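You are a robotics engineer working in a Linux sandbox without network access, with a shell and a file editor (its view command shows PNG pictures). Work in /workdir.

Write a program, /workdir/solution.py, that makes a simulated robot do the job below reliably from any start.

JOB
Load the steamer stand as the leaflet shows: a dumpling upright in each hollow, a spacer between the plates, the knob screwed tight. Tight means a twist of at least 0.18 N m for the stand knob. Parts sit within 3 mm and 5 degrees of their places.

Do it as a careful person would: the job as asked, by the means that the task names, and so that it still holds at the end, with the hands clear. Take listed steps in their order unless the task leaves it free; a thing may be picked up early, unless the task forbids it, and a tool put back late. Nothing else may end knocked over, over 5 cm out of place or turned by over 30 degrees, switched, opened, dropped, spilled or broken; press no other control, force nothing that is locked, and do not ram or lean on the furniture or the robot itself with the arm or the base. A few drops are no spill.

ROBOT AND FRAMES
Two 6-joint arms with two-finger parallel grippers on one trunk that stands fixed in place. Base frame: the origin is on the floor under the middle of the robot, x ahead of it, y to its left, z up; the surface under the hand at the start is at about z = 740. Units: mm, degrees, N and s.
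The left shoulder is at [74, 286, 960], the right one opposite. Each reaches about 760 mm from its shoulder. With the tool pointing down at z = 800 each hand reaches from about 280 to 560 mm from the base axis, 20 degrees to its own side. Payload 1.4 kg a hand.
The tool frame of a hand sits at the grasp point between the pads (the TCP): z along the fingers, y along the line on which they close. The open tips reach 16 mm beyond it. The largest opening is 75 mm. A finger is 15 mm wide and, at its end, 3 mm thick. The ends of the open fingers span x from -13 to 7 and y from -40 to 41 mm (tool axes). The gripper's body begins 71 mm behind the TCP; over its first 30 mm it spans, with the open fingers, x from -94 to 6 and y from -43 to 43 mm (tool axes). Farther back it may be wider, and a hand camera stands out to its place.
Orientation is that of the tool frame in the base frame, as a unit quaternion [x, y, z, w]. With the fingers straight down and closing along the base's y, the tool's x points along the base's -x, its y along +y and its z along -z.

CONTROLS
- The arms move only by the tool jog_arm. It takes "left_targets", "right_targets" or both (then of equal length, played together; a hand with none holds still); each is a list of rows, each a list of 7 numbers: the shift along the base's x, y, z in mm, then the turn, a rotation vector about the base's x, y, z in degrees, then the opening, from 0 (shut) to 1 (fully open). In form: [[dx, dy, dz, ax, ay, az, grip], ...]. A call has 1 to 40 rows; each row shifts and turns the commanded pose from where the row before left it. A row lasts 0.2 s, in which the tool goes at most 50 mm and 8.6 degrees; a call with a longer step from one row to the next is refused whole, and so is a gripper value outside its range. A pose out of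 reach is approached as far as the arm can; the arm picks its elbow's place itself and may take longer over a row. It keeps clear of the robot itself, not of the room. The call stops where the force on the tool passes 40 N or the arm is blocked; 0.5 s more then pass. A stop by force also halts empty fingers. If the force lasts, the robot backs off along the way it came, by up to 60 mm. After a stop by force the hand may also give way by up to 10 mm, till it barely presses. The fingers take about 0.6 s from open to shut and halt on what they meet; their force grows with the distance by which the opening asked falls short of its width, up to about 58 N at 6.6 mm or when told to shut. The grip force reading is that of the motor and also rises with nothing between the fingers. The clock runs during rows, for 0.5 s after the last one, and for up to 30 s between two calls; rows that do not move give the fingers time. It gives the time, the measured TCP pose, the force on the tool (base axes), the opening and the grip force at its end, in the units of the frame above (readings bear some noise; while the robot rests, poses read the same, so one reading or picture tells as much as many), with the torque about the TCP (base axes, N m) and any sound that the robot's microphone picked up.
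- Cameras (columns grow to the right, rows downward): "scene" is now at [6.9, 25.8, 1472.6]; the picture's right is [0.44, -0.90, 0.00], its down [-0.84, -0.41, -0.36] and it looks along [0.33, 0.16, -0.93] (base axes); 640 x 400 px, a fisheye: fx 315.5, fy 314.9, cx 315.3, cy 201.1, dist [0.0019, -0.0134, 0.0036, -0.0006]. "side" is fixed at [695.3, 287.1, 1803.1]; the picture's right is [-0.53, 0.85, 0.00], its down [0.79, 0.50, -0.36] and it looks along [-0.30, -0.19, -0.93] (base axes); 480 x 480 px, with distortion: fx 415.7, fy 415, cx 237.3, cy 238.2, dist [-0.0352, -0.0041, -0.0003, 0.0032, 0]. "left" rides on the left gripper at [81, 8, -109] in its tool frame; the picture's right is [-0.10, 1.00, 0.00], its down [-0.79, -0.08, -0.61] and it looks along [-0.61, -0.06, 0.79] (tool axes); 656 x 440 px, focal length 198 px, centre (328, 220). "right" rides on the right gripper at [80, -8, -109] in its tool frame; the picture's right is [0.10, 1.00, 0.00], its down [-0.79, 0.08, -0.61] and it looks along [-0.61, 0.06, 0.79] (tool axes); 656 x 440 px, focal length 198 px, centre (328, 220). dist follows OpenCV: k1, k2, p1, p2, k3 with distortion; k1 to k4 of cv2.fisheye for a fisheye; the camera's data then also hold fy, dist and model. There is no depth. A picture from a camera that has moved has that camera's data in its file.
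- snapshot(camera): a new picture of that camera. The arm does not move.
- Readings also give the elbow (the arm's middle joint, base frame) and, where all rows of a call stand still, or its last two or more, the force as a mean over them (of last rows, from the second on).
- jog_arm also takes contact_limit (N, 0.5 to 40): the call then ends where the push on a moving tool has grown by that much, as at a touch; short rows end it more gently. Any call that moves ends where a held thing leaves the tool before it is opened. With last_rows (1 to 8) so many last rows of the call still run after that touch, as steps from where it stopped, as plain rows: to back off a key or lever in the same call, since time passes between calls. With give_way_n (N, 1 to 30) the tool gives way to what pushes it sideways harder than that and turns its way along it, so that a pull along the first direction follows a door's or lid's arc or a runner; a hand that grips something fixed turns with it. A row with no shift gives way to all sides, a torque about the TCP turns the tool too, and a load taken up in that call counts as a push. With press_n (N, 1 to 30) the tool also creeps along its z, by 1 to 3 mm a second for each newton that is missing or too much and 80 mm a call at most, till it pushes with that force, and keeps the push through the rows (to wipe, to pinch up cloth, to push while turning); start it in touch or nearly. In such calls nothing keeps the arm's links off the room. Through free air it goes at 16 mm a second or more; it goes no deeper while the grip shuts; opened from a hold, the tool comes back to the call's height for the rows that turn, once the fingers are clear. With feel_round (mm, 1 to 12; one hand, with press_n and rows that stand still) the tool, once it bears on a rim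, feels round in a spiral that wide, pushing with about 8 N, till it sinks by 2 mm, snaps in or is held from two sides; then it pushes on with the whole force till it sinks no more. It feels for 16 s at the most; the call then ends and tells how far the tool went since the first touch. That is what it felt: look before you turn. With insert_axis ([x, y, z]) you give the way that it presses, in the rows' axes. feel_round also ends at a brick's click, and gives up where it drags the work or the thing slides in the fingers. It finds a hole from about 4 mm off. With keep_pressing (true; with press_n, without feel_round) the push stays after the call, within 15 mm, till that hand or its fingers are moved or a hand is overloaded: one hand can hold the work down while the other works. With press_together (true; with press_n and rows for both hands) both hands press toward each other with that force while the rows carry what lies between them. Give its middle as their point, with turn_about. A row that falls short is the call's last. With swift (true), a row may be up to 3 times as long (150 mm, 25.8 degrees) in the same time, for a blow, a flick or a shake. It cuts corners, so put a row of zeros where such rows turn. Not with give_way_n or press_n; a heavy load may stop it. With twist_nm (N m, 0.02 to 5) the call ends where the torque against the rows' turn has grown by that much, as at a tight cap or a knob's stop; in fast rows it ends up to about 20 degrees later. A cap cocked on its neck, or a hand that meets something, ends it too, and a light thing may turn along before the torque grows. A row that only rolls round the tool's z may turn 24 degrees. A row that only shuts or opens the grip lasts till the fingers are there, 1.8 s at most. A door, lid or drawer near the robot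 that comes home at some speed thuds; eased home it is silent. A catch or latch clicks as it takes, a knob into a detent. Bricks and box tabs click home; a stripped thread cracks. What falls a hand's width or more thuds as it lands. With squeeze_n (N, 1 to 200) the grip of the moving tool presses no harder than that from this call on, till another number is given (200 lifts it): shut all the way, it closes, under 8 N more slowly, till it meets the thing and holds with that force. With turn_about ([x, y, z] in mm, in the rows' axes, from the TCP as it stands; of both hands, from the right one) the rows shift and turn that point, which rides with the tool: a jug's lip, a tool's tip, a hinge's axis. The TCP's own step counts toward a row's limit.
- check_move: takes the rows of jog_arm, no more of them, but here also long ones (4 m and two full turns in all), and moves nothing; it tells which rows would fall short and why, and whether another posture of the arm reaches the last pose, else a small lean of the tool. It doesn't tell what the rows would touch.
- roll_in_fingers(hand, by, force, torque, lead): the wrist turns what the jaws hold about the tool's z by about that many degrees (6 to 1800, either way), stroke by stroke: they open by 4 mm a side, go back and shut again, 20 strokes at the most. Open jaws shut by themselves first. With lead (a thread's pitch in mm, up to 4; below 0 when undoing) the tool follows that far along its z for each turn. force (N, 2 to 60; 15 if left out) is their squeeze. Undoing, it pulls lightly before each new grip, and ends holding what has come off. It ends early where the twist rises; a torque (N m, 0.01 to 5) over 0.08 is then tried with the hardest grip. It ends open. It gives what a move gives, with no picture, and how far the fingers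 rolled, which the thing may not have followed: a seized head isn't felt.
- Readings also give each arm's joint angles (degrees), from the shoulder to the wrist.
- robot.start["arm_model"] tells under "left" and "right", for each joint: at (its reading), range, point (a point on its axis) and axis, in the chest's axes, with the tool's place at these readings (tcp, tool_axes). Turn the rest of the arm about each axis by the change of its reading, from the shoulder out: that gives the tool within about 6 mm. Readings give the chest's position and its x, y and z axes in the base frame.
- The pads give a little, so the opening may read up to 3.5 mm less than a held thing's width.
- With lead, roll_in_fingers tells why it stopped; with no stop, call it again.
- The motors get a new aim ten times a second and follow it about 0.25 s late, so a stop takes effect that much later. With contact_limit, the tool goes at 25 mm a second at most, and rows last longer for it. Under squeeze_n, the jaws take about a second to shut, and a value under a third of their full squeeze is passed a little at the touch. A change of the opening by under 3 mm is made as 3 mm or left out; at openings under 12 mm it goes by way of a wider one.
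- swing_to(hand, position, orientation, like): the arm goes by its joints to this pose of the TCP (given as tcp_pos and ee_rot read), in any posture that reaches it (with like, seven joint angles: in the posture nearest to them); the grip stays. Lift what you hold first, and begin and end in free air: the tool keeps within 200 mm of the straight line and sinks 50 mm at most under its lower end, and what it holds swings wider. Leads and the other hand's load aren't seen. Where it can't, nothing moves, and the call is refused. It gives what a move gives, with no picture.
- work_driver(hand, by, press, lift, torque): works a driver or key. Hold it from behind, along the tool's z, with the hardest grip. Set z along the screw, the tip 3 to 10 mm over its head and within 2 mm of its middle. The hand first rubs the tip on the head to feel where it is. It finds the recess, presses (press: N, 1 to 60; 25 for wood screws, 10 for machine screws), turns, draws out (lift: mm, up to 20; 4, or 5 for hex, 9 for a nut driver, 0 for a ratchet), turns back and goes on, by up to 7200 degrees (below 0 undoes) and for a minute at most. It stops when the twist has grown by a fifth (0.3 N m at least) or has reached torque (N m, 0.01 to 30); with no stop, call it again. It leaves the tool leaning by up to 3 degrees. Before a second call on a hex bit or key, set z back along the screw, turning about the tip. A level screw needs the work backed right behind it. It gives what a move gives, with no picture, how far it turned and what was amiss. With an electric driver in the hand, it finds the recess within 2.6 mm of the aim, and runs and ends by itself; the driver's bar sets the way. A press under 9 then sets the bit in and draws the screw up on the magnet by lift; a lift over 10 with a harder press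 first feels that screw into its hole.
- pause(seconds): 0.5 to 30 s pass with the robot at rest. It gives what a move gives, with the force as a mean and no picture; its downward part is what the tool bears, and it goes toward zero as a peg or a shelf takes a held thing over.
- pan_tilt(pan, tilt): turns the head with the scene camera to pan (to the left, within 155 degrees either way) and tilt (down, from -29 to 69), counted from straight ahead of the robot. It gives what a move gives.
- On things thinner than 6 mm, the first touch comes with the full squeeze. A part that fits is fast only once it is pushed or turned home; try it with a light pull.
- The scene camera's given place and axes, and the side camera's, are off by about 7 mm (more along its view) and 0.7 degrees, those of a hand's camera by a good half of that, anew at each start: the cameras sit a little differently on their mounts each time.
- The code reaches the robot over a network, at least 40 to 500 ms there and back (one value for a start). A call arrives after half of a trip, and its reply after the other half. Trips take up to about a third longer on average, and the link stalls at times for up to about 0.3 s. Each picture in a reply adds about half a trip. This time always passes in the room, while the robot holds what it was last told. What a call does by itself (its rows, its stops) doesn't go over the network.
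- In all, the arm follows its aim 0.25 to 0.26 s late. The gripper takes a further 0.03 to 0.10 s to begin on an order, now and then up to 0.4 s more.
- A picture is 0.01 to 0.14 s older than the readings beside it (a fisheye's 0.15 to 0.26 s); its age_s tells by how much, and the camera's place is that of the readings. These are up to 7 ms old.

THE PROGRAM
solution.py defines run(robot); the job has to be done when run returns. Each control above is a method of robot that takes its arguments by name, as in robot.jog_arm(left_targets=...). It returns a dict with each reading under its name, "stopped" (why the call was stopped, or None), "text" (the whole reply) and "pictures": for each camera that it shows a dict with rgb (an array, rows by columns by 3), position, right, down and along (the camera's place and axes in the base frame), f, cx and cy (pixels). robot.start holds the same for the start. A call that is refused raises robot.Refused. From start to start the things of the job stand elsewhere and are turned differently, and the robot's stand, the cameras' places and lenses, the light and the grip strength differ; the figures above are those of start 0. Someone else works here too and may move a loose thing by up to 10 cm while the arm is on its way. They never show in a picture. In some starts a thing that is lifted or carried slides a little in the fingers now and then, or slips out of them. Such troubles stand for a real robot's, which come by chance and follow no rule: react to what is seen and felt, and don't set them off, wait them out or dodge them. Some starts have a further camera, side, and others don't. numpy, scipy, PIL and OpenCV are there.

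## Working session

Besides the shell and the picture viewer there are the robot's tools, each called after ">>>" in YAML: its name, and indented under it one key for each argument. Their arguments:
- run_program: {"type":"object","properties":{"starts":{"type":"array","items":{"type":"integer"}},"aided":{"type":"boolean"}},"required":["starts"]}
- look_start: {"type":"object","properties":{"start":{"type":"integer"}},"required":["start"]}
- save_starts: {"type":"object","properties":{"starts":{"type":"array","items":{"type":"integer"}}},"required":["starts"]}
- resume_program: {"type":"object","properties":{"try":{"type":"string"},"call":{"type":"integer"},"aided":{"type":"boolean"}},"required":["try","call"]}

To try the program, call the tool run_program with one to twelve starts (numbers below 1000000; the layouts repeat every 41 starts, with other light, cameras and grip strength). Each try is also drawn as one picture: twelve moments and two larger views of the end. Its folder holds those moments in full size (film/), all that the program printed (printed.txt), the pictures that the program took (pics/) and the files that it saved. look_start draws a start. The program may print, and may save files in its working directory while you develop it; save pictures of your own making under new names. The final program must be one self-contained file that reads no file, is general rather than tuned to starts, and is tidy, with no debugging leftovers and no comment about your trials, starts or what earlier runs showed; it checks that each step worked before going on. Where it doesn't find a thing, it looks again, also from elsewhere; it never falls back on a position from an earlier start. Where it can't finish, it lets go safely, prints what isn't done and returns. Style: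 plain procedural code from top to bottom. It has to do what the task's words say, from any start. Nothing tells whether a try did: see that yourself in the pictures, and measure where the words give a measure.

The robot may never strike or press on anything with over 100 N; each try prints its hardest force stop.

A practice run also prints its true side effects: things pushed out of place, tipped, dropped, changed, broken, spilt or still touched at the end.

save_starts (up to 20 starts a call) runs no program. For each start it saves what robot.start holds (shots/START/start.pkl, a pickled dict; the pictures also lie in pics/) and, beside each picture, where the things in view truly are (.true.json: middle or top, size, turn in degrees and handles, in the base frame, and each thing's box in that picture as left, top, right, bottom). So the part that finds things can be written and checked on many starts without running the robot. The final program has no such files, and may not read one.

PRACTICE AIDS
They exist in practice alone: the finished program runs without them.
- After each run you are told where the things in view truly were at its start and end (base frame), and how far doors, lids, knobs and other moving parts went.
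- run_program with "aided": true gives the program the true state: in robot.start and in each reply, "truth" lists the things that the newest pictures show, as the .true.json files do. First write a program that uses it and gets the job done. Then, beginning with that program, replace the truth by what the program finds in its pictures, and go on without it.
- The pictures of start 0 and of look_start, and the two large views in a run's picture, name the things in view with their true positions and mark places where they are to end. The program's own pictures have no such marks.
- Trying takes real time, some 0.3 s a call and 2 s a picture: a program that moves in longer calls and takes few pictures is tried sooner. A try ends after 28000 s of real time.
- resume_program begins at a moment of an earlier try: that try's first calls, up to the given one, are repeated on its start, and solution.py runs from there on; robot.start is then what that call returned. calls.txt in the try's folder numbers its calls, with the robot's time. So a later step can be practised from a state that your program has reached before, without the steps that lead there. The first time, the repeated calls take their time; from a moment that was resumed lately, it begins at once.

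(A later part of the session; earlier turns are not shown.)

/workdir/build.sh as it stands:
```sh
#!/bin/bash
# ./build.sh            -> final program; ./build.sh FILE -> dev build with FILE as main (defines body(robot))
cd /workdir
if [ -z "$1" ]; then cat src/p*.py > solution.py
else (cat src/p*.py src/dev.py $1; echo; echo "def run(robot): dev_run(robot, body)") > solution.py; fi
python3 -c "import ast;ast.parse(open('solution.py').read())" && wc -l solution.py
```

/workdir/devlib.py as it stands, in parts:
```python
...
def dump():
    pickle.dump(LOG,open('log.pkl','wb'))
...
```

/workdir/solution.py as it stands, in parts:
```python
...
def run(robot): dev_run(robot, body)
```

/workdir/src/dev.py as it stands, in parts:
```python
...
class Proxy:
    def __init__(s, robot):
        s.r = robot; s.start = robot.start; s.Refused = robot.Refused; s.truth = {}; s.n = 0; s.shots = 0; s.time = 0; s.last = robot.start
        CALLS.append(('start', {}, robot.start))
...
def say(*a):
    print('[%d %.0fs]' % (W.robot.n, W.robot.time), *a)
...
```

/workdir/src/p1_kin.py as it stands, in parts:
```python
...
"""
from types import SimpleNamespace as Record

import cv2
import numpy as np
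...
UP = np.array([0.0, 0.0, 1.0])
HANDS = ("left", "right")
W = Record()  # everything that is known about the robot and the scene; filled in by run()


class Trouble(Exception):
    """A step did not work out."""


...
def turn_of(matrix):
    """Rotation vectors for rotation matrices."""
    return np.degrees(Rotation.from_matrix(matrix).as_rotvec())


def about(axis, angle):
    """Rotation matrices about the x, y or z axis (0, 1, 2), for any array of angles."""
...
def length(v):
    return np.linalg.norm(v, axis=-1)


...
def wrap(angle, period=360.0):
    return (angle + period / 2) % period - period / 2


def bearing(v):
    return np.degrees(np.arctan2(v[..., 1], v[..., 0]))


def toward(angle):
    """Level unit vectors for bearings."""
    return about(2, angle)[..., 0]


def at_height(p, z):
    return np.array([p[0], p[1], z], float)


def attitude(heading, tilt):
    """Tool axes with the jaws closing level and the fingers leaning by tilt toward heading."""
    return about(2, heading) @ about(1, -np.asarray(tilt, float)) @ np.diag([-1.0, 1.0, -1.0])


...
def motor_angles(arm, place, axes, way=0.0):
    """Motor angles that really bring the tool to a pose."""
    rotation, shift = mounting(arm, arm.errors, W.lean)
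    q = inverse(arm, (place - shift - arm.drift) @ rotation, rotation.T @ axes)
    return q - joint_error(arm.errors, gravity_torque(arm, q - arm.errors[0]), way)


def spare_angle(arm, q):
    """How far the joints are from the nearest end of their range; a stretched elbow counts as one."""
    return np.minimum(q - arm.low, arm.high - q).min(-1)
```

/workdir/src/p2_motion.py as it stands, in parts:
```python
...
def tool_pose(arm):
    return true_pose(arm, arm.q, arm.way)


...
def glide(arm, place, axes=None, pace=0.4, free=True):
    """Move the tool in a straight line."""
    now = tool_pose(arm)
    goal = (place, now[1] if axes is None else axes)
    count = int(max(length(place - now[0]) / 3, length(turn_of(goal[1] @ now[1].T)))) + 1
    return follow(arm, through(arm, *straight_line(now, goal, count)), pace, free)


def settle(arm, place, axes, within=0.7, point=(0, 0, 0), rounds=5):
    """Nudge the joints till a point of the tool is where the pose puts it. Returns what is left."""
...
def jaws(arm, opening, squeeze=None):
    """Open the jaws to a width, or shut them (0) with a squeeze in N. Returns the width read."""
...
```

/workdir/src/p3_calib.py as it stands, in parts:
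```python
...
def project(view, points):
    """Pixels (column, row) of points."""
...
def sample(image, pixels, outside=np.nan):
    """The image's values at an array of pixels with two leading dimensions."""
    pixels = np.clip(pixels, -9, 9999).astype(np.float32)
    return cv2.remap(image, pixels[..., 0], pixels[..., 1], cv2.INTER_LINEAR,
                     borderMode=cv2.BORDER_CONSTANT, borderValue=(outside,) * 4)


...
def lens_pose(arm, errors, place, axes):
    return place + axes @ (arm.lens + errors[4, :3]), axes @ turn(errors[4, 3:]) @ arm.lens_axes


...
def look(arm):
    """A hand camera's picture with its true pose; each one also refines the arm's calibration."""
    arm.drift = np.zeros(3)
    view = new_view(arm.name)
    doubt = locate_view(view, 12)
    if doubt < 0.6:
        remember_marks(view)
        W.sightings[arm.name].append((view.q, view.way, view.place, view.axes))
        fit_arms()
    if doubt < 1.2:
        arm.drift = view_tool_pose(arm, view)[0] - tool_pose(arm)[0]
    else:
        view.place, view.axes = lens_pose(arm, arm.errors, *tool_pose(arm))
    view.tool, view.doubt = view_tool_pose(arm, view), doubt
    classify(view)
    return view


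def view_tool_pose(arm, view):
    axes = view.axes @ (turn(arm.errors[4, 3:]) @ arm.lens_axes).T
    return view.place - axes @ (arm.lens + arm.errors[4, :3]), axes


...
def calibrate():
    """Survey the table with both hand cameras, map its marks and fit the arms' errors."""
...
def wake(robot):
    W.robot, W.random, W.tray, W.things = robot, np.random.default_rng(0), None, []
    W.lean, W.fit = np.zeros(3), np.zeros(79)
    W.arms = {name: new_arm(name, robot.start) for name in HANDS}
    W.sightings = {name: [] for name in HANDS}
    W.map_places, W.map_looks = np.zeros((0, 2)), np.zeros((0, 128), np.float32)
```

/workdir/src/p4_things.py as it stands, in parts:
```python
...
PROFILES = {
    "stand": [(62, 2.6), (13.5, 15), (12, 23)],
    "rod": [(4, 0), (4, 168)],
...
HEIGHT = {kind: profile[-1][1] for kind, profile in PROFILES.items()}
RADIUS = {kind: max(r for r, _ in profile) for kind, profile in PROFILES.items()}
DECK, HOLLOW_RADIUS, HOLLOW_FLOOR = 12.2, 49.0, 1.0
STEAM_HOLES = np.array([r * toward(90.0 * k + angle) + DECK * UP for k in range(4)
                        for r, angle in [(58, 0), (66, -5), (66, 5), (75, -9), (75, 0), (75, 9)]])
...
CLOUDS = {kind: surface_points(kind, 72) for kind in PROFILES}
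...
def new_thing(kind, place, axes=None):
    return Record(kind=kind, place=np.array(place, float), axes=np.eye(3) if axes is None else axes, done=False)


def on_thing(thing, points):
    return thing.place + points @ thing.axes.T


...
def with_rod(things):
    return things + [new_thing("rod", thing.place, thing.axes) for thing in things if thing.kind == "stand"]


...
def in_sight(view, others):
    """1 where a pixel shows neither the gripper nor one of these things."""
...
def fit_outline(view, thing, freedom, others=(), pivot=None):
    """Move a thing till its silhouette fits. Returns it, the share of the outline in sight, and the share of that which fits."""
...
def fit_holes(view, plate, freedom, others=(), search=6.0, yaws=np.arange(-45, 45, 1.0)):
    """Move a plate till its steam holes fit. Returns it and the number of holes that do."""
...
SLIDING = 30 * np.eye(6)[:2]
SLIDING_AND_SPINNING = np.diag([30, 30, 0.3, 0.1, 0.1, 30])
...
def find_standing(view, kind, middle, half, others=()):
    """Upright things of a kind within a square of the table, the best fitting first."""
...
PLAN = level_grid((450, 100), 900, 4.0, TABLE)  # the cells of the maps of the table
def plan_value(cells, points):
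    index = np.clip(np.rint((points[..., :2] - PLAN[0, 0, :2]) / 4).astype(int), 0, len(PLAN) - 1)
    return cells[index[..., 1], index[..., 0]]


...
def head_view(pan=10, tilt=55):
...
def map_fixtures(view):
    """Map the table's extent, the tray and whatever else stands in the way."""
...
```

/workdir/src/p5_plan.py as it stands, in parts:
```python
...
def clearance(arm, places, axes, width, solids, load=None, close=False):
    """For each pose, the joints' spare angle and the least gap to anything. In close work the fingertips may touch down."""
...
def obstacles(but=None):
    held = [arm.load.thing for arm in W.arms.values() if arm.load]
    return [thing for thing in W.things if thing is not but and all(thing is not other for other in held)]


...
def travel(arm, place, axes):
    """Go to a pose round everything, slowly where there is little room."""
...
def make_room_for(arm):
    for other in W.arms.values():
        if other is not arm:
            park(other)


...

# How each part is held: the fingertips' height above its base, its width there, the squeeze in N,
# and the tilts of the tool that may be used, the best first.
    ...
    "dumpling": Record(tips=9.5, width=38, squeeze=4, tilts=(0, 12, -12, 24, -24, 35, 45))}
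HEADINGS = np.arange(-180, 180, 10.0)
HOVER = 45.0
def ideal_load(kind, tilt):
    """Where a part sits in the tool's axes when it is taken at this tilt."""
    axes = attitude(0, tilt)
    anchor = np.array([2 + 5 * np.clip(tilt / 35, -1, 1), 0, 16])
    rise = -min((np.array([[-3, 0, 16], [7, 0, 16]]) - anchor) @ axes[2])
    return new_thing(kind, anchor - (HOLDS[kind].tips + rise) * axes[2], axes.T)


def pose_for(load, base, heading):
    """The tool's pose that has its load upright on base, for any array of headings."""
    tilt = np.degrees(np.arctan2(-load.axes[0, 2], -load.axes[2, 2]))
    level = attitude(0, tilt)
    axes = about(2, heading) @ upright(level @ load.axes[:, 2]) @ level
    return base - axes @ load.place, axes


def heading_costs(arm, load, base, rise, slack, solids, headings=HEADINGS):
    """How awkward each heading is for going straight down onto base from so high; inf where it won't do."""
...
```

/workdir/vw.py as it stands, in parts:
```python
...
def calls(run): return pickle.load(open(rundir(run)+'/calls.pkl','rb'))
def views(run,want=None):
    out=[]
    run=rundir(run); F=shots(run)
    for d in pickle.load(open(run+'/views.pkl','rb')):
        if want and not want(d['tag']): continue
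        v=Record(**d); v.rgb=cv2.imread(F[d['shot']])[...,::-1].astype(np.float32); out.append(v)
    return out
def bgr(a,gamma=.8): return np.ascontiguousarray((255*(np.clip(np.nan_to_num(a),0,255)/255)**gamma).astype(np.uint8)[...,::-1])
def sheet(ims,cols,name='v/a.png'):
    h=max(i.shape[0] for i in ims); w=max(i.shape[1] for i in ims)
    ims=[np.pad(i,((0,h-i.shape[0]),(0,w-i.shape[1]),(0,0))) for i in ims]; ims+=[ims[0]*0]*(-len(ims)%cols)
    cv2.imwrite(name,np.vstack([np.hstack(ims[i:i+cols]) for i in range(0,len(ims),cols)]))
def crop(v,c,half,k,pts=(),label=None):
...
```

```bash
cd /workdir && cat vw.py rp.py
```

```text
import pickle,glob,cv2,numpy as np,sys
exec(''.join(open(f).read() for f in sorted(glob.glob('/workdir/src/p*.py'))))
np.set_printoptions(precision=2,suppress=True,linewidth=170)
W.arms={'left':Record(side=1,foot=np.array([60,300,960.])),'right':Record(side=-1,foot=np.array([60,-300,960.]))}; W.tray=None
def rundir(run): return glob.glob(f'/workdir/runs/{run}*')[0]
def shots(run): return [f for f in sorted(glob.glob(run+'/pics/*.png'),key=lambda f:int(f.split('/')[-1].split('_')[0])) if not f.split('/')[-1].startswith('000_')]
def calls(run): return pickle.load(open(rundir(run)+'/calls.pkl','rb'))
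def views(run,want=None):
    out=[]
    run=rundir(run); F=shots(run)
    for d in pickle.load(open(run+'/views.pkl','rb')):
        if want and not want(d['tag']): continue
        v=Record(**d); v.rgb=cv2.imread(F[d['shot']])[...,::-1].astype(np.float32); out.append(v)
    return out
def bgr(a,gamma=.8): return np.ascontiguousarray((255*(np.clip(np.nan_to_num(a),0,255)/255)**gamma).astype(np.uint8)[...,::-1])
def sheet(ims,cols,name='v/a.png'):
    h=max(i.shape[0] for i in ims); w=max(i.shape[1] for i in ims)
    ims=[np.pad(i,((0,h-i.shape[0]),(0,w-i.shape[1]),(0,0))) for i in ims]; ims+=[ims[0]*0]*(-len(ims)%cols)
    cv2.imwrite(name,np.vstack([np.hstack(ims[i:i+cols]) for i in range(0,len(ims),cols)]))
def crop(v,c,half,k,pts=(),label=None):
    c=np.round(c); t=(np.arange(2*half*k)+.5)/k-half
    s=-1 if v.camera!='scene' else 1
    px=np.dstack(np.meshgrid(c[0]+s*t,c[1]+s*t)).astype('f4')
    im=bgr(cv2.remap(v.rgb,px[...,0],px[...,1],cv2.INTER_CUBIC))
    for n,P in enumerate(pts):
        for p in np.reshape(P,(-1,2)):
            if np.isfinite(p).all(): cv2.circle(im,tuple(np.clip(np.round((s*(p-c)+half)*k-.5),-99,9999).astype(int).tolist()),1,[(0,255,0),(255,128,0),(0,255,255),(255,0,255)][n%4],-1)
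    cv2.putText(im,label if label is not None else f'{v.tag} {v.call}',(3,13),0,.45,(255,255,0))
    return im
def side(v,c,half,z0,z1,k,label=None,ticks=10):
    """picture resampled on the vertical plane through c facing the camera; k px per mm"""
    d=unit((np.array([c[0],c[1],0])-v.place)*[1,1,0]); r=np.array([d[1],-d[0],0])
    u,z=np.meshgrid(np.arange(-half*k,half*k+1)/k,z1-np.arange(0,(z1-z0)*k+1)/k)
    px=project(v,np.array([c[0],c[1],0])+u[...,None]*r+z[...,None]*UP).astype('f4')
    im=bgr(cv2.remap(v.rgb,px[...,0],px[...,1],cv2.INTER_CUBIC))
    for zz in range(int(np.ceil(z0/ticks)*ticks),int(z1)+1,ticks):
        y=int(round((z1-zz)*k)); cv2.line(im,(0,y),(8,y),(0,255,0)); cv2.putText(im,str(zz),(9,y+4),0,.35,(0,255,0))
    for uu in range(-int(half//5*5),int(half)+1,5):
        x=int(round((uu+half)*k)); cv2.line(im,(x,im.shape[0]-1),(x,im.shape[0]-(16 if uu==0 else 9 if uu%10==0 else 5)),(0,255,255))
    cv2.putText(im,label if label is not None else f'{v.tag} {v.call}',(40,13),0,.45,(255,255,0))
    return im
def top(v,c,half,k,label=None,pts=()):
    g=level_grid(c,half,1/k,c[2]); px=project(v,g).astype('f4')
    im=bgr(cv2.remap(v.rgb,px[...,0],px[...,1],cv2.INTER_CUBIC))
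    for n,P in enumerate(pts):
        for p in np.reshape(P,(-1,np.shape(P)[-1])):
            cv2.circle(im,(int(round((p[0]-c[0]+half)*k)),int(round((p[1]-c[1]+half)*k))),1,[(0,255,0),(255,128,0),(0,255,255),(255,0,255)][n%4],-1)
    cv2.putText(im,label if label is not None else f'{v.tag} {v.call}',(3,13),0,.45,(255,255,0))
    return im
def tri(obs):
    A=np.zeros((3,3));b=np.zeros(3)
    for v,px in obs:
        d=rays(v,px); M=np.eye(3)-np.outer(d,d); A+=M; b+=M@v.place
    p=np.linalg.solve(A,b); return p,[project(v,p)-px for v,px in obs]
def plot(pts,title='',w=260,h=300):
    """pts: (x,y,colour index,filled)"""
    im=np.full((h,w,3),255,np.uint8)
    if not len(pts): return im
    P=np.array(pts,float); lo,hi=P[:,:2].min(0),P[:,:2].max(0); pad=(hi-lo)*.06+1e-3; lo-=pad; hi+=pad
    f=lambda x,y:(int(34+(x-lo[0])/(hi[0]-lo[0])*(w-38)),int(h-16-(y-lo[1])/(hi[1]-lo[1])*(h-32)))
    for k in (0,1):
        st=min(s for s in (.01,.02,.05,.1,.2,.5,1,2,5,10,20,50,100,200,500) if (hi[k]-lo[k])/s<(5.5,9)[k])
        for t in np.arange(np.ceil(lo[k]/st)*st,hi[k],st):
            a,b=(f(t,lo[1]),f(t,hi[1])) if k==0 else (f(lo[0],t),f(hi[0],t)); cv2.line(im,a,b,(215,)*3)
            cv2.putText(im,'%g'%round(t,3),(a[0]-10,h-3) if k==0 else (0,a[1]+4),0,.35,(0,0,0))
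    for x,y,c,fill in P: cv2.circle(im,f(x,y),3 if fill else 2,[(0,0,255),(255,0,0),(0,150,0),(0,0,0),(200,0,200),(0,160,220)][int(c)%6],-1 if fill else 1)
    cv2.putText(im,title,(40,12),0,.45,(0,0,0)); return im

def show(v,things,half=60,k=3,label=None):
    P=[project(v,outline(v,t)[0]) for t in things]+[project(v,on_thing(t,STEAM_HOLES)) for t in things if t.kind=='plate']
    return crop(v,project(v,on_thing(things[0],HEIGHT[things[0].kind]/2*UP)),half,k,P,label)
"""replay(run, upto): run that try's own solution.py on its recorded replies; returns its globals"""
import pickle,glob,cv2,numpy as np,io,contextlib,os
class Stop(BaseException): pass
class Replay:
    class Refused(Exception): pass
    def __init__(s,d,upto):
        s.C=pickle.load(open(d+'/calls.pkl','rb')); s.start=s.C[0][2]; s.k=0; s.upto=upto
        s.F=[f for f in sorted(glob.glob(d+'/pics/*.png'),key=lambda f:int(f.split('/')[-1].split('_')[0])) if not f.split('/')[-1].startswith('000_')]
    def __getattr__(s,name):
        def call(**kw):
            s.k+=1
            if s.k>s.upto or s.k>=len(s.C): raise Stop()
            n,k,r=s.C[s.k]
            if n!=name: print('replay diverges at',s.k,n,name); raise Stop()
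            if r=='refused': raise s.Refused(k.get('why',''))
            r=dict(r)
            if r.get('pictures'): r['pictures']={c:{**p,'rgb':cv2.imread(s.F[p['shot']])[...,::-1].copy()} for c,p in r['pictures'].items()}
            return r
        return call
def replay(run,upto=10**9,quiet=True,src=None,patch=None):
    d=glob.glob(f'/workdir/runs/{run}*')[0]; G={}
    exec(compile(open(src or d+'/solution.py').read(),src or d+'/solution.py','exec'),G)
    if patch: patch(G)
    try:
        with contextlib.redirect_stdout(io.StringIO()) if quiet else contextlib.nullcontext(): G['run'](Replay(d,upto))
    except Stop as e:
        tb=e.__traceback__; G['frames']={}
        while tb: G['frames'][tb.tb_frame.f_code.co_name]=tb.tb_frame.f_locals; tb=tb.tb_next
    return G
```

View /workdir/runs/012_start0/film.png

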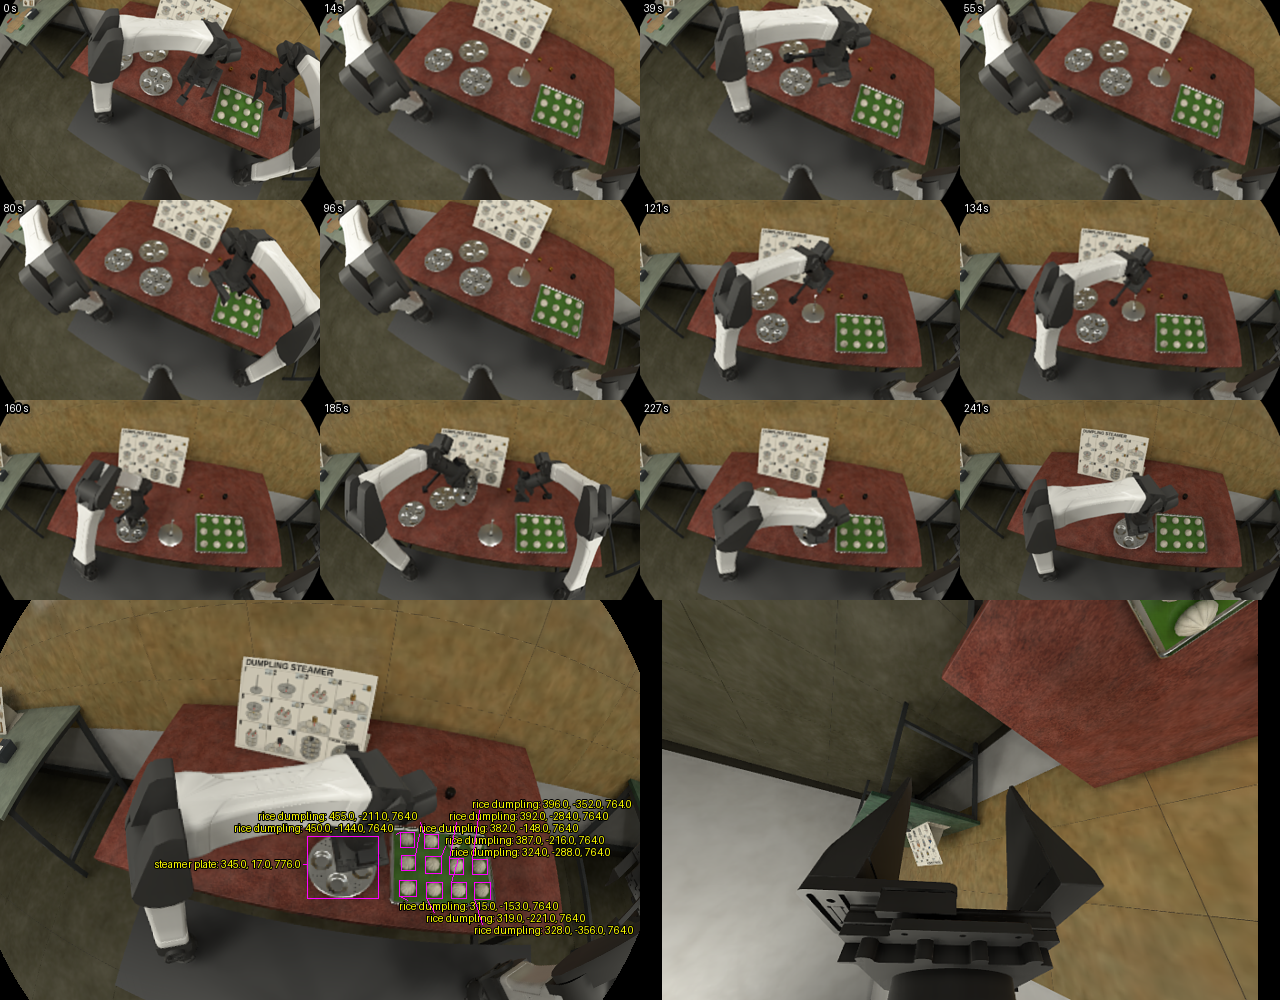

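```bash
cd /workdir && python3 -c "
from vw import *
V=views('012')
print([(v.tag,v.call,v.camera) for v in V])
R=[v for v in V if v.camera=='right']
H=[v for v in V if v.call in (96,99,106,109)]
sheet([bgr(v.rgb)[::-1,::-1] for v in R+H],2)
"
```

```text
[('head', 43, 'scene'), ('take', 46, 'left'), ('take', 54, 'left'), ('body', 58, 'left'), ('body', 60, 'left'), ('body', 66, 'left'), ('take', 69, 'left'), ('take', 76, 'left'), ('body', 80, 'left'), ('body', 82, 'left'), ('body', 84, 'left'), ('body', 86, 'right'), ('body', 88, 'right'), ('body', 93, 'left'), ('body', 96, 'left'), ('body', 99, 'left'), ('body', 102, 'left'), ('body', 106, 'left'), ('body', 109, 'left')]
```

View /workdir/v/a.png

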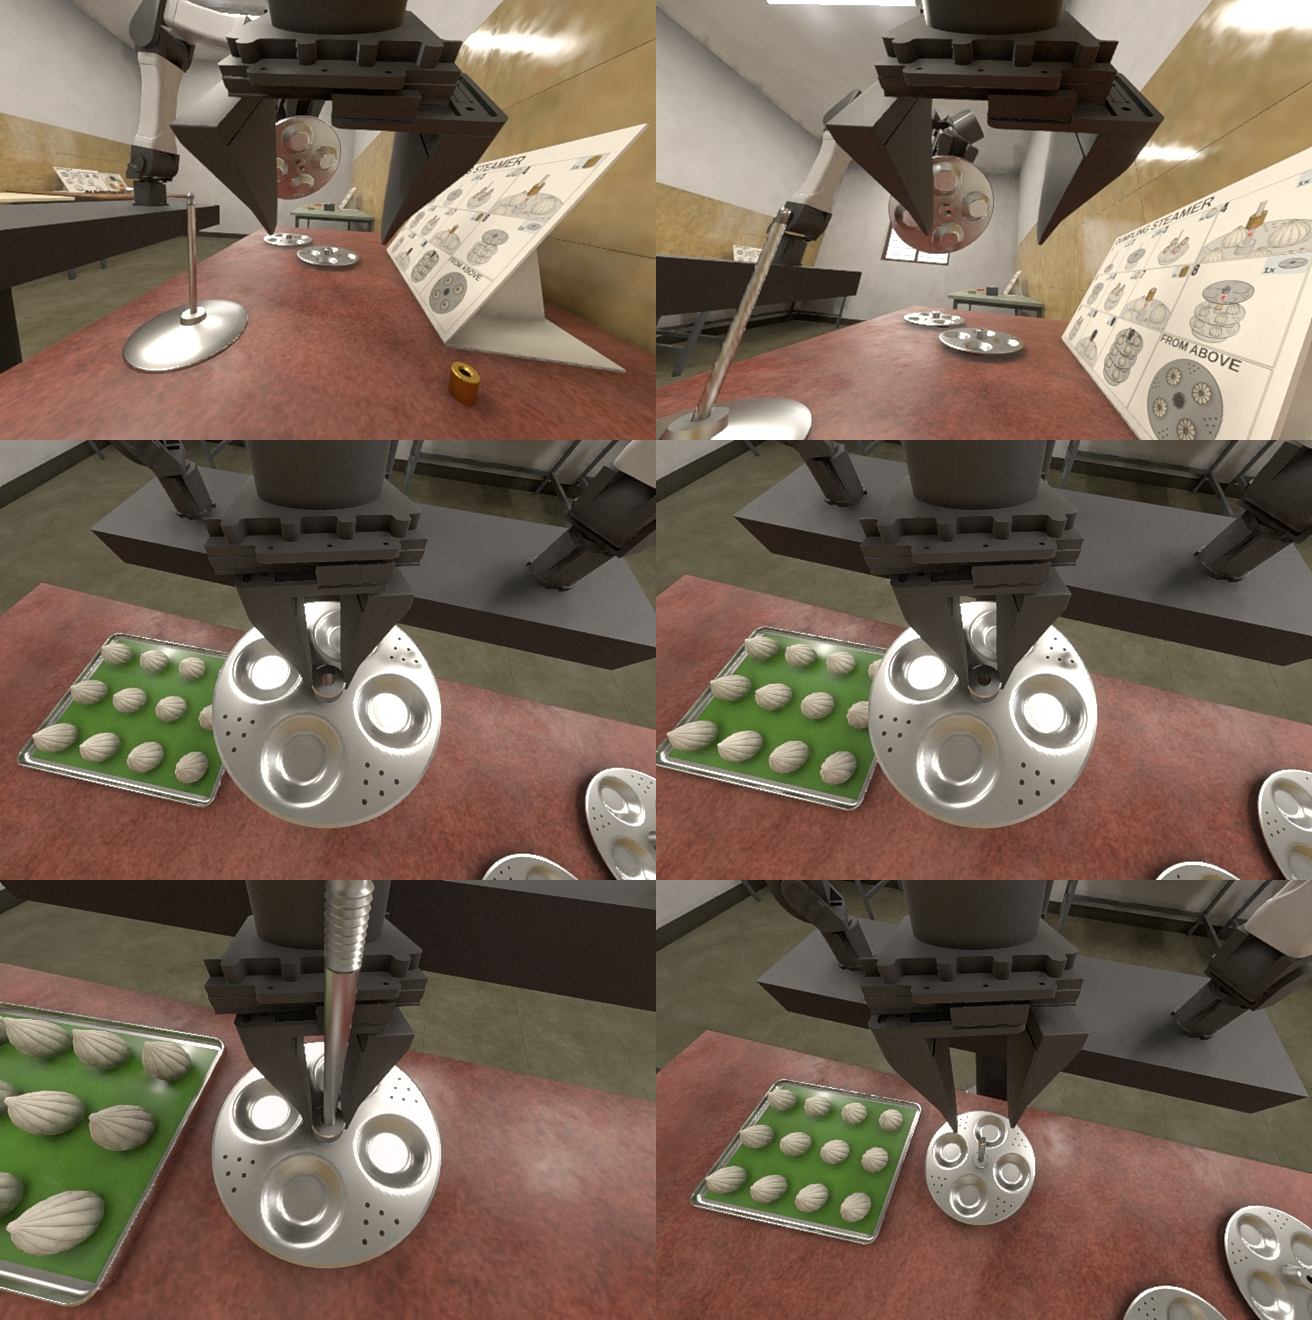

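```bash
cd /workdir && python3 -c "
from vw import *
V=views('012')
v=[v for v in V if v.call==88][0]
c=np.array([656-1-(945-656),440-1-212.])
print(calls('012')[0][2]['arm_model']['left']['range'])
w=[v for v in V if v.call==106][0]
sheet([crop(v,c,30,8),crop(w,np.array([655-345,439-50.]),60,4)],2)
"; head -30 runs/012_start0/printed.txt; head -50 runs/012_start0/calls.txt | tail -8
```

```text
[[-148.0, 173.0], [-88.0, 118.0], [0.0, 0.0], [2.0, 175.0], [-88.0, 88.0], [2.0, 178.0], [-118.0, 118.0]]
[[  0.46   0.12   0.02  -2.98   1.05  -2.72]
 [ -5.91   0.81  -0.51   0.18   0.01   0.02]
 [-13.98   0.56  -1.38   0.15   0.03   0.  ]]
[[ 0.19  0.3   0.48  2.91  0.96 -1.42]
 [-2.78  0.62  8.21 -0.23 -0.02 -0.04]
 [14.26  7.69 -2.29 -0.15 -0.04  0.  ]]
[ 0.1  -1.19 -2.06]
[43 111s] stand [[474.0, 24.0]] 1
[43 111s] plate [[380.0, 471.0], [516.0, 317.0], [345.0, 218.0]] 3
[43 111s] spacer [[639.0, -48.0], [606.0, -126.0]] 2
[43 111s] knob [[628.0, -272.0]] 1
[43 111s] dumpling [[316.0, -149.0], [325.0, -285.0], [320.0, -217.0], [388.0, -212.0]] 12
[44 114s] heading -30.0 3.898605254224838
[45 121s] hover [-0.84  0.86  0.39] [ 0.21 -0.02 -0.07] F [-2.5  2.  -1.4]
[46 121s] spot stand [475.07  23.56 740.  ] [ 1.25 -0.13  0.  ] 0.62 0.98 0 doubt 0.29
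[47 123s] pre [-0.61  0.63 -1.77] [0.06 0.33 0.13] F [1. 0. 1.]
[48 124s] down [-0.39 -0.11 -1.77] [ 0.15  0.22 -0.01] F [0.5 0.4 0.5]
[51 127s] settled [ 0.01  0.51 -0.04] [ 0.14 -0.11  0.26] F [ 2.7 -1.6  1. ]
[53 130s] width 7.1
[55 132s] gripped {'left_contact_force': [2.3, -0.9, 0.0], 'left_mean force': [2.67, -1.34, -0.07], 'left_torque': [-0.01, 0.06, 0.0], 'left_width': 7.1, 'left_finger_force': 41.9}
[56 134s] lifted [-1.76  0.66  3.41] [-0.04  0.12 -0.21] F [ 0.  -0.4 -4.2]
[57 136s] lifted {'left_contact_force': [-0.4, 0.6, -3.8], 'left_mean force': [-0.28, 0.07, -3.39], 'left_torque': [0.05, 0.0, 0.0], 'left_width': 7.1, 'left_finger_force': 42.1}
[61 140s] pre [-0.32  1.47 -1.32] [ 0.02  0.17 -0.12] F [-0.7  0.1 -0.6]
[62 142s] down [0.65 0.25 0.81] [-0.17  0.01 -0.12] F [ 0.   0.1 -1.1]
[63 143s] settled [ 0.74 -0.04  0.43] [-0.21 -0.1  -0.11] F [-0.5 -0.1  0.7]
[66 146s] spot stand [345.77  20.62 740.  ] [0.77 0.62 0.  ] 0.56 0.98 0 doubt 0.22
[67 148s] heading -20.0 3.9454445578282784
[68 152s] hover [ 2.01 -0.01 -0.14] [-0.13 -0.43  0.2 ] F [-0.1  0.2  1.2]
[69 152s] spot plate [346.21 218.28 740.  ] [0.98 0.64 0.  ] 0.84 1.00 20 doubt 0.11
[70 154s] pre [-1.32  0.9  -0.49] [-0.04  0.15 -0.05] F [0.2 0.3 0.4]
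43 110.8 s snapshot
44 113.8 s jog_arm
45 120.6 s jog_arm
46 120.7 s snapshot
47 122.8 s jog_arm
48 124.4 s jog_arm
49 125.2 s jog_arm
50 126.2 s jog_arm
```

View /workdir/v/a.png

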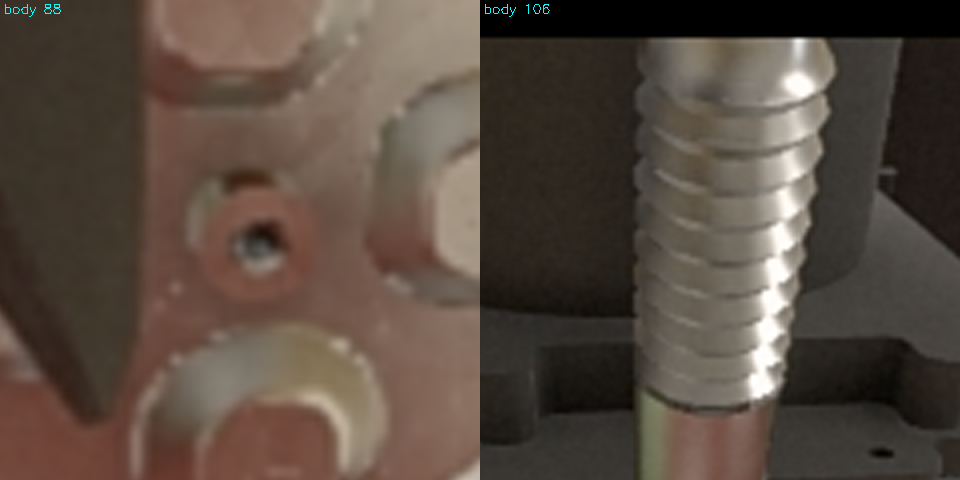

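```bash
cd /workdir && python3 - <<'E'
import re
p=open('src/p4_things.py').read()
p=p.replace('"stand": [(62, 2.6), (13.5, 15), (12, 23)]','"stand": [(62, 2.6), (13.5, 15), (12, 22)]')
open('src/p4_things.py','w').write(p)
E
cat > src/p6_skills.py <<'E'


# ---------------------------------------------------------------- taking and putting

def in_tool(thing, tool):
    return new_thing(thing.kind, (thing.place - tool[0]) @ tool[1], tool[1].T @ thing.axes)


def in_room(load, tool):
    return new_thing(load.kind, tool[0] + tool[1] @ load.place, tool[1] @ load.axes)


def stack():
    return [thing for thing in W.things if thing.done]


def loose(kind):
    return [thing for thing in obstacles() if thing.kind == kind and not thing.done]


def plates_on():
    return [thing for thing in stack() if thing.kind == "plate"]


def seat():
    """Where the next part comes to rest on the rod."""
    return W.stand.place + UP * sum(HEIGHT[thing.kind] for thing in stack() if thing.kind != "dumpling")


def hollows(plate):
    return on_thing(plate, HOLLOW_RADIUS * toward(45 + 90.0 * np.arange(4)) + HOLLOW_FLOOR * UP)


def held_things(view):
    arm = W.arms.get(view.camera)
    return [in_room(arm.load, view.tool)] if arm and arm.load else []


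def spot(view, thing):
    """Refine where a loose, upright thing stands."""
    others = obstacles(thing) + held_things(view)
    found, seen, fits = fit_outline(view, thing, SLIDING, others)
    good = seen > 0.3 and fits > 0.6
    if thing.kind == "plate" and good:
        found, holes = fit_holes(view, found, SLIDING_AND_SPINNING, others)
        found, good = new_thing("plate", at_height(found.place, thing.place[2]), about(2, bearing(found.axes[:, 0]))), holes >= 8
    note("spot", thing.kind, found.place, found.place - thing.place, "%.2f %.2f" % (seen, fits), "doubt %.2f" % view.doubt)
    if not good:
        raise Trouble(f"the {thing.kind} is not where it was")
    thing.place, thing.axes = found.place, found.axes


def spot_stand(view):
    """Refine where the stand is, by its top plate once it has one. Says whether that worked."""
    before, plates = W.stand.place, plates_on()
    if plates:
        top = plates[-1]
        above = [thing for thing in with_rod(stack()) if thing.kind == "rod" or thing.place[2] > top.place[2]]
        found, holes = fit_holes(view, top, SLIDING_AND_SPINNING, above + held_things(view), yaws=np.arange(-20, 21.0))
        good, spin = holes >= 7, bearing(found.axes[:, 0]) - bearing(top.axes[:, 0])
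        note("stack", found.place - top.place, spin, holes, "doubt %.2f" % view.doubt)
    else:
        found, seen, fits = fit_outline(view, W.stand, SLIDING, obstacles(W.stand) + held_things(view))
        good, spin = seen > 0.45 and fits > 0.7, 0.0
        note("stand", found.place - before, "%.2f %.2f" % (seen, fits), "doubt %.2f" % view.doubt)
    if good:
        for thing in stack():
            thing.place = at_height(found.place, before[2]) + about(2, spin) @ (thing.place - before)
            thing.axes = about(2, spin) @ thing.axes
    return good


def check_load(arm, view):
    """Measure how the part sits in the fingers."""
    load, held = arm.load, in_room(arm.load, view.tool)
    if abs(arm.width - HOLDS[load.kind].width) > 6:
        raise Trouble(f"the {load.kind} has left the fingers")
    if load.kind == "plate":
        found, holes = fit_holes(view, held, 5 * np.eye(6), yaws=np.arange(-8, 9.0))
        found = in_tool(found, view.tool)
        note("in hand", holes, found.place - load.place, turn_of(found.axes @ load.axes.T))
        if holes < 8:
            raise Trouble("the plate has shifted in the fingers")
        load.place, load.axes = found.place, found.axes
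    elif load.kind != "stand":
        axes = view.tool[1]
        found, seen, fits = fit_outline(view, held, np.c_[2 * axes.T, np.zeros((3, 3))])
        note("in hand", in_tool(found, view.tool).place - load.place, "%.2f %.2f" % (seen, fits), arm.width)


def come_down(arm, place, axes, within=1.0, point=(0, 0, 0)):
    glide(arm, place + 14 * UP, axes)
    glide(arm, place, axes, 0.15)
    note("down", miss_of(arm, place, axes))
    settle(arm, place, axes, within, point)
    note("settled", miss_of(arm, place, axes), arm.force)


def take(arm, thing, load, heading):
    hold = HOLDS[thing.kind]
    make_room_for(arm)
    jaws(arm, hold.width + hold.slack)
    place, axes = pose_for(load, thing.place, heading)
    travel(arm, place + HOVER * UP, axes)
    spot(look(arm), thing)
    place, axes = pose_for(load, thing.place, heading)
    come_down(arm, place, axes, point=load.place)
    jaws(arm, 0, hold.squeeze)
    note("width", arm.width)
    view = look(arm)
    arm.load = in_tool(thing, view.tool)
    note("grip", arm.load.place - load.place)
    arm.load.place[1], arm.load.thing = load.place[1], thing
    check_load(arm, view)
    glide(arm, place + 40 * UP, axes, 0.3)
    check_load(arm, look(arm))


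def let_go(arm, base, rise):
    thing, hold = arm.load.thing, HOLDS[arm.load.kind]
    place, axes = tool_pose(arm)
    thing.place, thing.axes = base, about(2, bearing((axes @ arm.load.axes)[:, 0]))
    jaws(arm, arm.width + hold.slack / 2)
    arm.load = None
    look(arm)
    glide(arm, place + rise * UP, axes, 0.3)
    return thing


def put_down(arm, base, heading):
    """Stand the part on the table or the leaf."""
    place, axes = pose_for(arm.load, base, heading)
    travel(arm, place + 35 * UP, axes)
    check_load(arm, look(arm))
    come_down(arm, *pose_for(arm.load, base + 0.3 * UP, heading), 1.5, arm.load.place)
    thing = let_go(arm, base, HOVER)
    spot(look(arm), thing)


def look_at_stand(arm, place, axes):
    """Find the stand from beside a pose over it, where the load does not hide it."""
    target = on_thing(plates_on()[-1], STEAM_HOLES) if plates_on() else on_thing(W.stand, CLOUDS["stand"][:72:3])
    places = place + np.array([away * toward(angle) + up * UP for away in (0, 60, 100, 140, 170) for up in (0, 40) for angle in np.arange(0, 360, 30.0)])
    spare, gaps = clearance(arm, places, np.broadcast_to(axes, (len(places), 3, 3)), arm.width, obstacles(), arm.load)
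    options = []
    for spot_place in places[(spare > 4) & (gaps > 12)]:
        view = Record(**{**vars(arm.view), "tool": (spot_place, axes), "width": arm.width})
        view.place, view.axes = lens_pose(arm, arm.errors, spot_place, axes)
        share = sample(in_sight(view, held_things(view)), project(view, target)[None], 0).mean()
        options.append((length(spot_place - place) + 0.3 * length(spot_place - tool_pose(arm)[0]) - 500 * min(share, 0.75), spot_place))
    for _, spot_place in sorted(options, key=lambda option: option[0])[:9:4]:
        travel(arm, spot_place, axes)
        view = look(arm)
        check_load(arm, view)
        if spot_stand(view):
            return
    raise Trouble("the stand is not where it was")


def rod_top():
    return W.stand.place + HEIGHT["rod"] * UP


def thread_on(arm, heading, yaw=None):
    """Lower a plate or spacer down the rod."""
    def pose(base):
        if yaw is None:
            return pose_for(arm.load, base, heading)
        axes = pose_for(arm.load, base, heading)[1]
        return pose_for(arm.load, base, heading + wrap(yaw - bearing((axes @ arm.load.axes)[:, 0]), 90))

    look_at_stand(arm, *pose(rod_top() + 22 * UP))
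    travel(arm, *pose(rod_top() + 22 * UP))
    check_load(arm, look(arm))
    glide(arm, *pose(rod_top() + 4 * UP), 0.15)
    settle(arm, *pose(rod_top() + 4 * UP), 0.5, arm.load.place, 8)
    note("over", miss_of(arm, *pose(rod_top() + 4 * UP)))
    look(arm)
    glide(arm, *pose(rod_top() - 12 * UP), 0.1, False)
    note("entered", miss_of(arm, *pose(rod_top() - 12 * UP)), arm.force)
    check_load(arm, look(arm))
    base = seat()
    glide(arm, *pose(base + 6 * UP), 0.25, False)
    glide(arm, *pose(base - 1 * UP), 0.1, False)
    note("seated", miss_of(arm, *pose(base)), arm.force)
    thing = let_go(arm, base, max(HOVER, rod_top()[2] + 20 - tool_pose(arm)[0][2]))
    thing.done = True
    spot_stand(look(arm))


def nest(arm, number, heading):
    """Set a dumpling into a hollow of the top plate."""
    def pose(up):
        return pose_for(arm.load, hollows(plates_on()[-1])[number] + up * UP, heading)

    travel(arm, *pose(HOVER))
    view = look(arm)
    check_load(arm, view)
    if not spot_stand(view):
        raise Trouble("the stand is not where it was")
    come_down(arm, *pose(1.0), 0.8, arm.load.place)
    look(arm)
    thing = let_go(arm, hollows(plates_on()[-1])[number], HOVER)
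    thing.done = True
    spot_stand(look(arm))
E
cat > src/p7_job.py <<'E'


# ---------------------------------------------------------------- planning a transfer

def ways_to_put(kind, base, rise):
    """Every arm and hold that can lower such a part onto base, with the cost of each heading."""
    ways = []
    for arm in W.arms.values():
        for rank, tilt in enumerate(HOLDS[kind].tilts):
            load = ideal_load(kind, tilt)
            costs = heading_costs(arm, load, base, rise, HOLDS[kind].slack / 2, obstacles()) + HOLDS[kind].reluctance * rank
            if np.isfinite(costs.min()):
                ways.append(Record(arm=arm, tilt=tilt, load=load, costs=costs))
    return ways


def best_transfer(thing, ways, yaw=None):
    """The cheapest way that can also pick the thing up, with the headings for both ends; or None."""
    best = None
    for way in sorted(ways, key=lambda way: way.costs.min()):
        if best and way.costs.min() + 3.8 > best.cost:
            break
        spin = 0 if yaw is None else wrap(yaw - bearing(thing.axes[:, 0]), 90)
        picks = heading_costs(way.arm, way.load, thing.place, HOVER, HOLDS[thing.kind].slack, obstacles(thing), HEADINGS - spin)
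        total = picks[:, None] + way.costs + abs(wrap(HEADINGS[:, None] - HEADINGS)) / 400
        if yaw is not None:
            total[(HEADINGS[:, None] - HEADINGS) % 90 != 0] = np.inf
        pick, put = np.unravel_index(np.argmin(total), total.shape)
        if np.isfinite(total.min()) and (best is None or total.min() < best.cost):
            best = Record(**vars(way), cost=total.min(), thing=thing, pick=HEADINGS[pick] - spin, put=HEADINGS[put])
    return best


def reach_costs(arm, load, bases):
    """How awkward it is for the joints alone to take a part from each of these places."""
    headings = bearing(bases - arm.foot)[:, None] + np.arange(-90, 91, 30)
    places, axes = pose_for(load, bases[:, None], headings)
    spare = np.minimum(*(spare_angle(arm, motor_angles(arm, places + up * UP, axes)) for up in (0, HOVER))).max(1)
    return np.where(spare > 3, 60 / np.clip(spare, 3, 25), np.inf)


def free_places(thing, margin):
    """Where a part could be stood with this much room round it; dumplings stay on the leaf."""
    places = PLAN[::4, ::4].reshape(-1, 3)
    room = plan_value(W.room_on_leaf if thing.kind == "dumpling" else W.room_on_table, places)
    for other in obstacles(thing):
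        wide = RADIUS["plate" if other.kind == "stand" else other.kind]
        room = np.minimum(room, length((places - other.place)[:, :2]) - wide)
    return places[room > RADIUS["plate" if thing.kind == "stand" else thing.kind] + margin] + 4 * UP * (thing.kind == "dumpling")


def shift_thing(thing, places, wishes):
    """Move a loose part to one of these places; wishes gives the cost of each."""
    options = []
    for arm in W.arms.values():
        for rank, tilt in enumerate(HOLDS[thing.kind].tilts):
            load = ideal_load(thing.kind, tilt)
            picks = heading_costs(arm, load, thing.place, HOVER, HOLDS[thing.kind].slack, obstacles(thing))
            if np.isfinite(picks.min()):
                costs = wishes + reach_costs(arm, load, places) + picks.min() + 0.3 * HOLDS[thing.kind].reluctance * rank
                options += [(costs[n], arm, load, HEADINGS[np.argmin(picks)], places[n]) for n in np.argsort(costs)[:12] if np.isfinite(costs[n])]
    best = None
    for cost, arm, load, pick, place in sorted(options, key=lambda option: option[0]):
        if best and cost + 3.8 > best[0]:
            break
        puts = heading_costs(arm, load, place, HOVER, HOLDS[thing.kind].slack, obstacles(thing))
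        if np.isfinite(puts.min()) and (best is None or cost + puts.min() < best[0]):
            best = cost + puts.min(), arm, load, pick, place, HEADINGS[np.argmin(puts)]
    if best is None:
        raise Trouble(f"neither arm can move the {thing.kind}")
    _, arm, load, pick, place, put = best
    note("SHIFT", thing.kind, thing.place, "->", place, arm.name, "tilt %.0f" % tilt_of(load), pick, put, "cost %.1f" % best[0])
    take(arm, thing, load, pick)
    put_down(arm, place, put)


def bring_nearer(thing, ways):
    """Stand a part where one of these ways can pick it up."""
    places = free_places(thing, 20)
    places = places[length(places - thing.place) > 30]
    wishes = np.min([np.minimum(reach_costs(way.arm, way.load, places), length(places - way.arm.foot) / 10) + way.costs.min() for way in ways], 0)
    shift_thing(thing, places, wishes + length(places - thing.place) / 300 + 0.8 * ~np.isin(places.view("f8,f8,f8"), free_places(thing, 45).view("f8,f8,f8")).ravel())


def fetch(kind, ways, yaw=None):
    """Pick up the handiest part of a kind, after bringing one within reach if need be. Returns the plan."""
    if not ways:
        raise Trouble(f"neither arm can put the {kind} in its place")
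    for _ in range(4):
        things = sorted(loose(kind), key=lambda thing: length(thing.place - W.stand.place))
        plans = [plan for plan in (best_transfer(thing, ways, yaw) for thing in things[:4]) if plan]
        plan = min(plans, key=lambda plan: plan.cost + things.index(plan.thing) / 2, default=None)
        if plan and plan.cost < min(way.costs.min() for way in ways) + 16:
            note("FETCH", kind, plan.thing.place, plan.arm.name, "tilt", plan.tilt, plan.pick, plan.put, "cost %.1f" % plan.cost)
            take(plan.arm, plan.thing, plan.load, plan.pick)
            return plan
        bring_nearer(things[0], ways)
    raise Trouble(f"no {kind} could be brought within reach")


# ---------------------------------------------------------------- the job

def stand_cost(places):
    near, far = np.sort([length((places - arm.foot)[..., :2]) for arm in W.arms.values()], 0)
    return np.maximum(near - 375, 0) / 5 + np.maximum(310 - near, 0) / 5 + np.maximum(far - 400, 0) / 40


def place_stand():
    places = free_places(W.stand, 14)
    wishes = stand_cost(places) + length(places - W.stand.place) / 100 + 2 * ~np.isin(places.view("f8,f8,f8"), free_places(W.stand, 30).view("f8,f8,f8")).ravel()
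    if stand_cost(W.stand.place) > wishes.min() + 2:
        shift_thing(W.stand, places, wishes)
    W.stand.done = True


def add_plate():
    arm = min(W.arms.values(), key=lambda arm: length(W.stand.place - arm.foot))
    yaw = bearing(plates_on()[0].axes[:, 0] if plates_on() else W.stand.place - arm.foot)
    plan = fetch("plate", ways_to_put("plate", seat(), (rod_top() - seat())[2] + 22), yaw)
    thread_on(plan.arm, plan.put, yaw)


def add_spacer():
    plan = fetch("spacer", ways_to_put("spacer", seat(), (rod_top() - seat())[2] + 22))
    thread_on(plan.arm, plan.put)


def add_dumpling():
    bases = hollows(plates_on()[-1])
    number = next(n for n in range(4) if all(length(thing.place - bases[n]) > 10 for thing in stack()))
    plan = fetch("dumpling", ways_to_put("dumpling", bases[number], HOVER))
    nest(plan.arm, number, plan.put)


def survey():
    view = head_view()
    map_fixtures(view)
    W.things = [thing for kind in ("stand", "plate", "spacer", "knob", "dumpling") for thing in find_standing(view, kind, (500, 100), 600)]
    W.stand = W.things[0]


LEVEL = [add_plate] + 4 * [add_dumpling]
STEPS = [place_stand] + LEVEL + [add_spacer] + LEVEL + [add_spacer] + LEVEL


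def work():
    while W.step < len(STEPS):
        checkpoint()
        STEPS[W.step]()
        W.step += 1
    checkpoint()
E
python3 - <<'E'
p=open('/workdir/src/p5_plan.py').read()
a=p.index('# How each part is held'); b=p.index('HEADINGS =')
p=p[:a]+'''# How each part is held: the fingertips' height above its base, its width there, how much wider the
# jaws open, the squeeze in N, the tilts of the tool that may be used (the best first), and the cost
# of each step down that list.
HOLDS = {
    "stand": Record(tips=140, width=8, slack=28, squeeze=30, tilts=(20, 30, 40, 48), reluctance=0.5),
    "plate": Record(tips=14.5, width=24, slack=14, squeeze=40, tilts=(-13, -20, 0, 15, 30, 42), reluctance=0.4),
    "spacer": Record(tips=8, width=22, slack=14, squeeze=20, tilts=(0, -13, 15, 30, 42, 50, 54), reluctance=0.4),
    "knob": Record(tips=14, width=29, slack=14, squeeze=20, tilts=(0, 15, 30, 42, 50, 54), reluctance=0.4),
    "dumpling": Record(tips=9.5, width=38, slack=12, squeeze=4, tilts=(0, 12, -12, 24, -24, 35, 45), reluctance=0.6)}
'''+p[b:]
p=p.replace('''def pose_for(load, base, heading):
    """The tool's pose that has its load upright on base, for any array of headings."""
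    tilt = np.degrees(np.arctan2(-load.axes[0, 2], -load.axes[2, 2]))
    level = attitude(0, tilt)
''','''def tilt_of(load):
    return np.degrees(np.arctan2(-load.axes[0, 2], -load.axes[2, 2]))


def pose_for(load, base, heading):
    """The tool's pose that has its load upright on base, for any array of headings."""
    level = attitude(0, tilt_of(load))
''')
open('/workdir/src/p5_plan.py','w').write(p)
p=open('/workdir/src/p3_calib.py').read()
p=p.replace('''    view.tool, view.doubt = view_tool_pose(arm, view), doubt
''','''    view.tool, view.doubt, arm.view = view_tool_pose(arm, view), doubt, view
''')
p=p.replace("W.robot, W.random, W.tray, W.things = robot, np.random.default_rng(0), None, []","W.robot, W.random, W.tray, W.things, W.step = robot, np.random.default_rng(0), None, [], 0")
open('/workdir/src/p3_calib.py','w').write(p)
p=open('/workdir/src/p1_kin.py').read()
p=p.replace("from types import SimpleNamespace as Record\n\n","")
p=p.replace('''W = Record()  # everything that is known about the robot and the scene; filled in by run()


class Trouble(Exception):
    """A step did not work out."""
''','''

class Record:
    """A plain bundle of named values."""

    def __init__(self, **values):
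        vars(self).update(values)


class Trouble(Exception):
    """A step did not work out."""


W = Record()  # everything that is known about the robot and the scene; filled in by run()
''')
open('/workdir/src/p1_kin.py','w').write(p)
E
cat >> src/dev.py <<'E'
note = say
def miss_of(arm, place, axes):
    p, a = tool_pose(arm); return np.r_[p - place, turn_of(a @ axes.T)]
class _P(_pk.Pickler):
    def persistent_id(s, o): return 'R' if o is Record else None
    def reducer_override(s, o):
        if isinstance(o, Record): return (Record, (), vars(o))
        return NotImplemented
class _U(_pk.Unpickler):
    def persistent_load(s, i): return Record
def checkpoint():
    if type(W.robot.r).__name__ == 'Replay': return
    d = {k: v for k, v in vars(W).items() if k != 'robot'}; d['map_looks'] = d['map_looks'].astype(np.uint8)
    with open('state_%02d_%d.pkl' % (W.step, W.robot.n + W.robot.base), 'wb') as f: _P(f, 4).dump(d)
    say('== step', W.step)
def load_state(robot, path):
    vars(W).update(_U(open(path, 'rb')).load()); W.robot = robot; W.map_looks = W.map_looks.astype(np.float32)
    if robot is not None: robot.base = int(path.split('_')[-1][:-4])
E
sed -i 's/s.n = 0; s.shots = 0;/s.n = 0; s.base = 0; s.shots = 0;/' src/dev.py
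cat > ex4.py <<'E'
def body(robot):
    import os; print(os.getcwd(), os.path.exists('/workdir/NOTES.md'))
    wake(robot); calibrate(); survey(); work()
E
./build.sh ex4.py
```

```text
1586 solution.py
```

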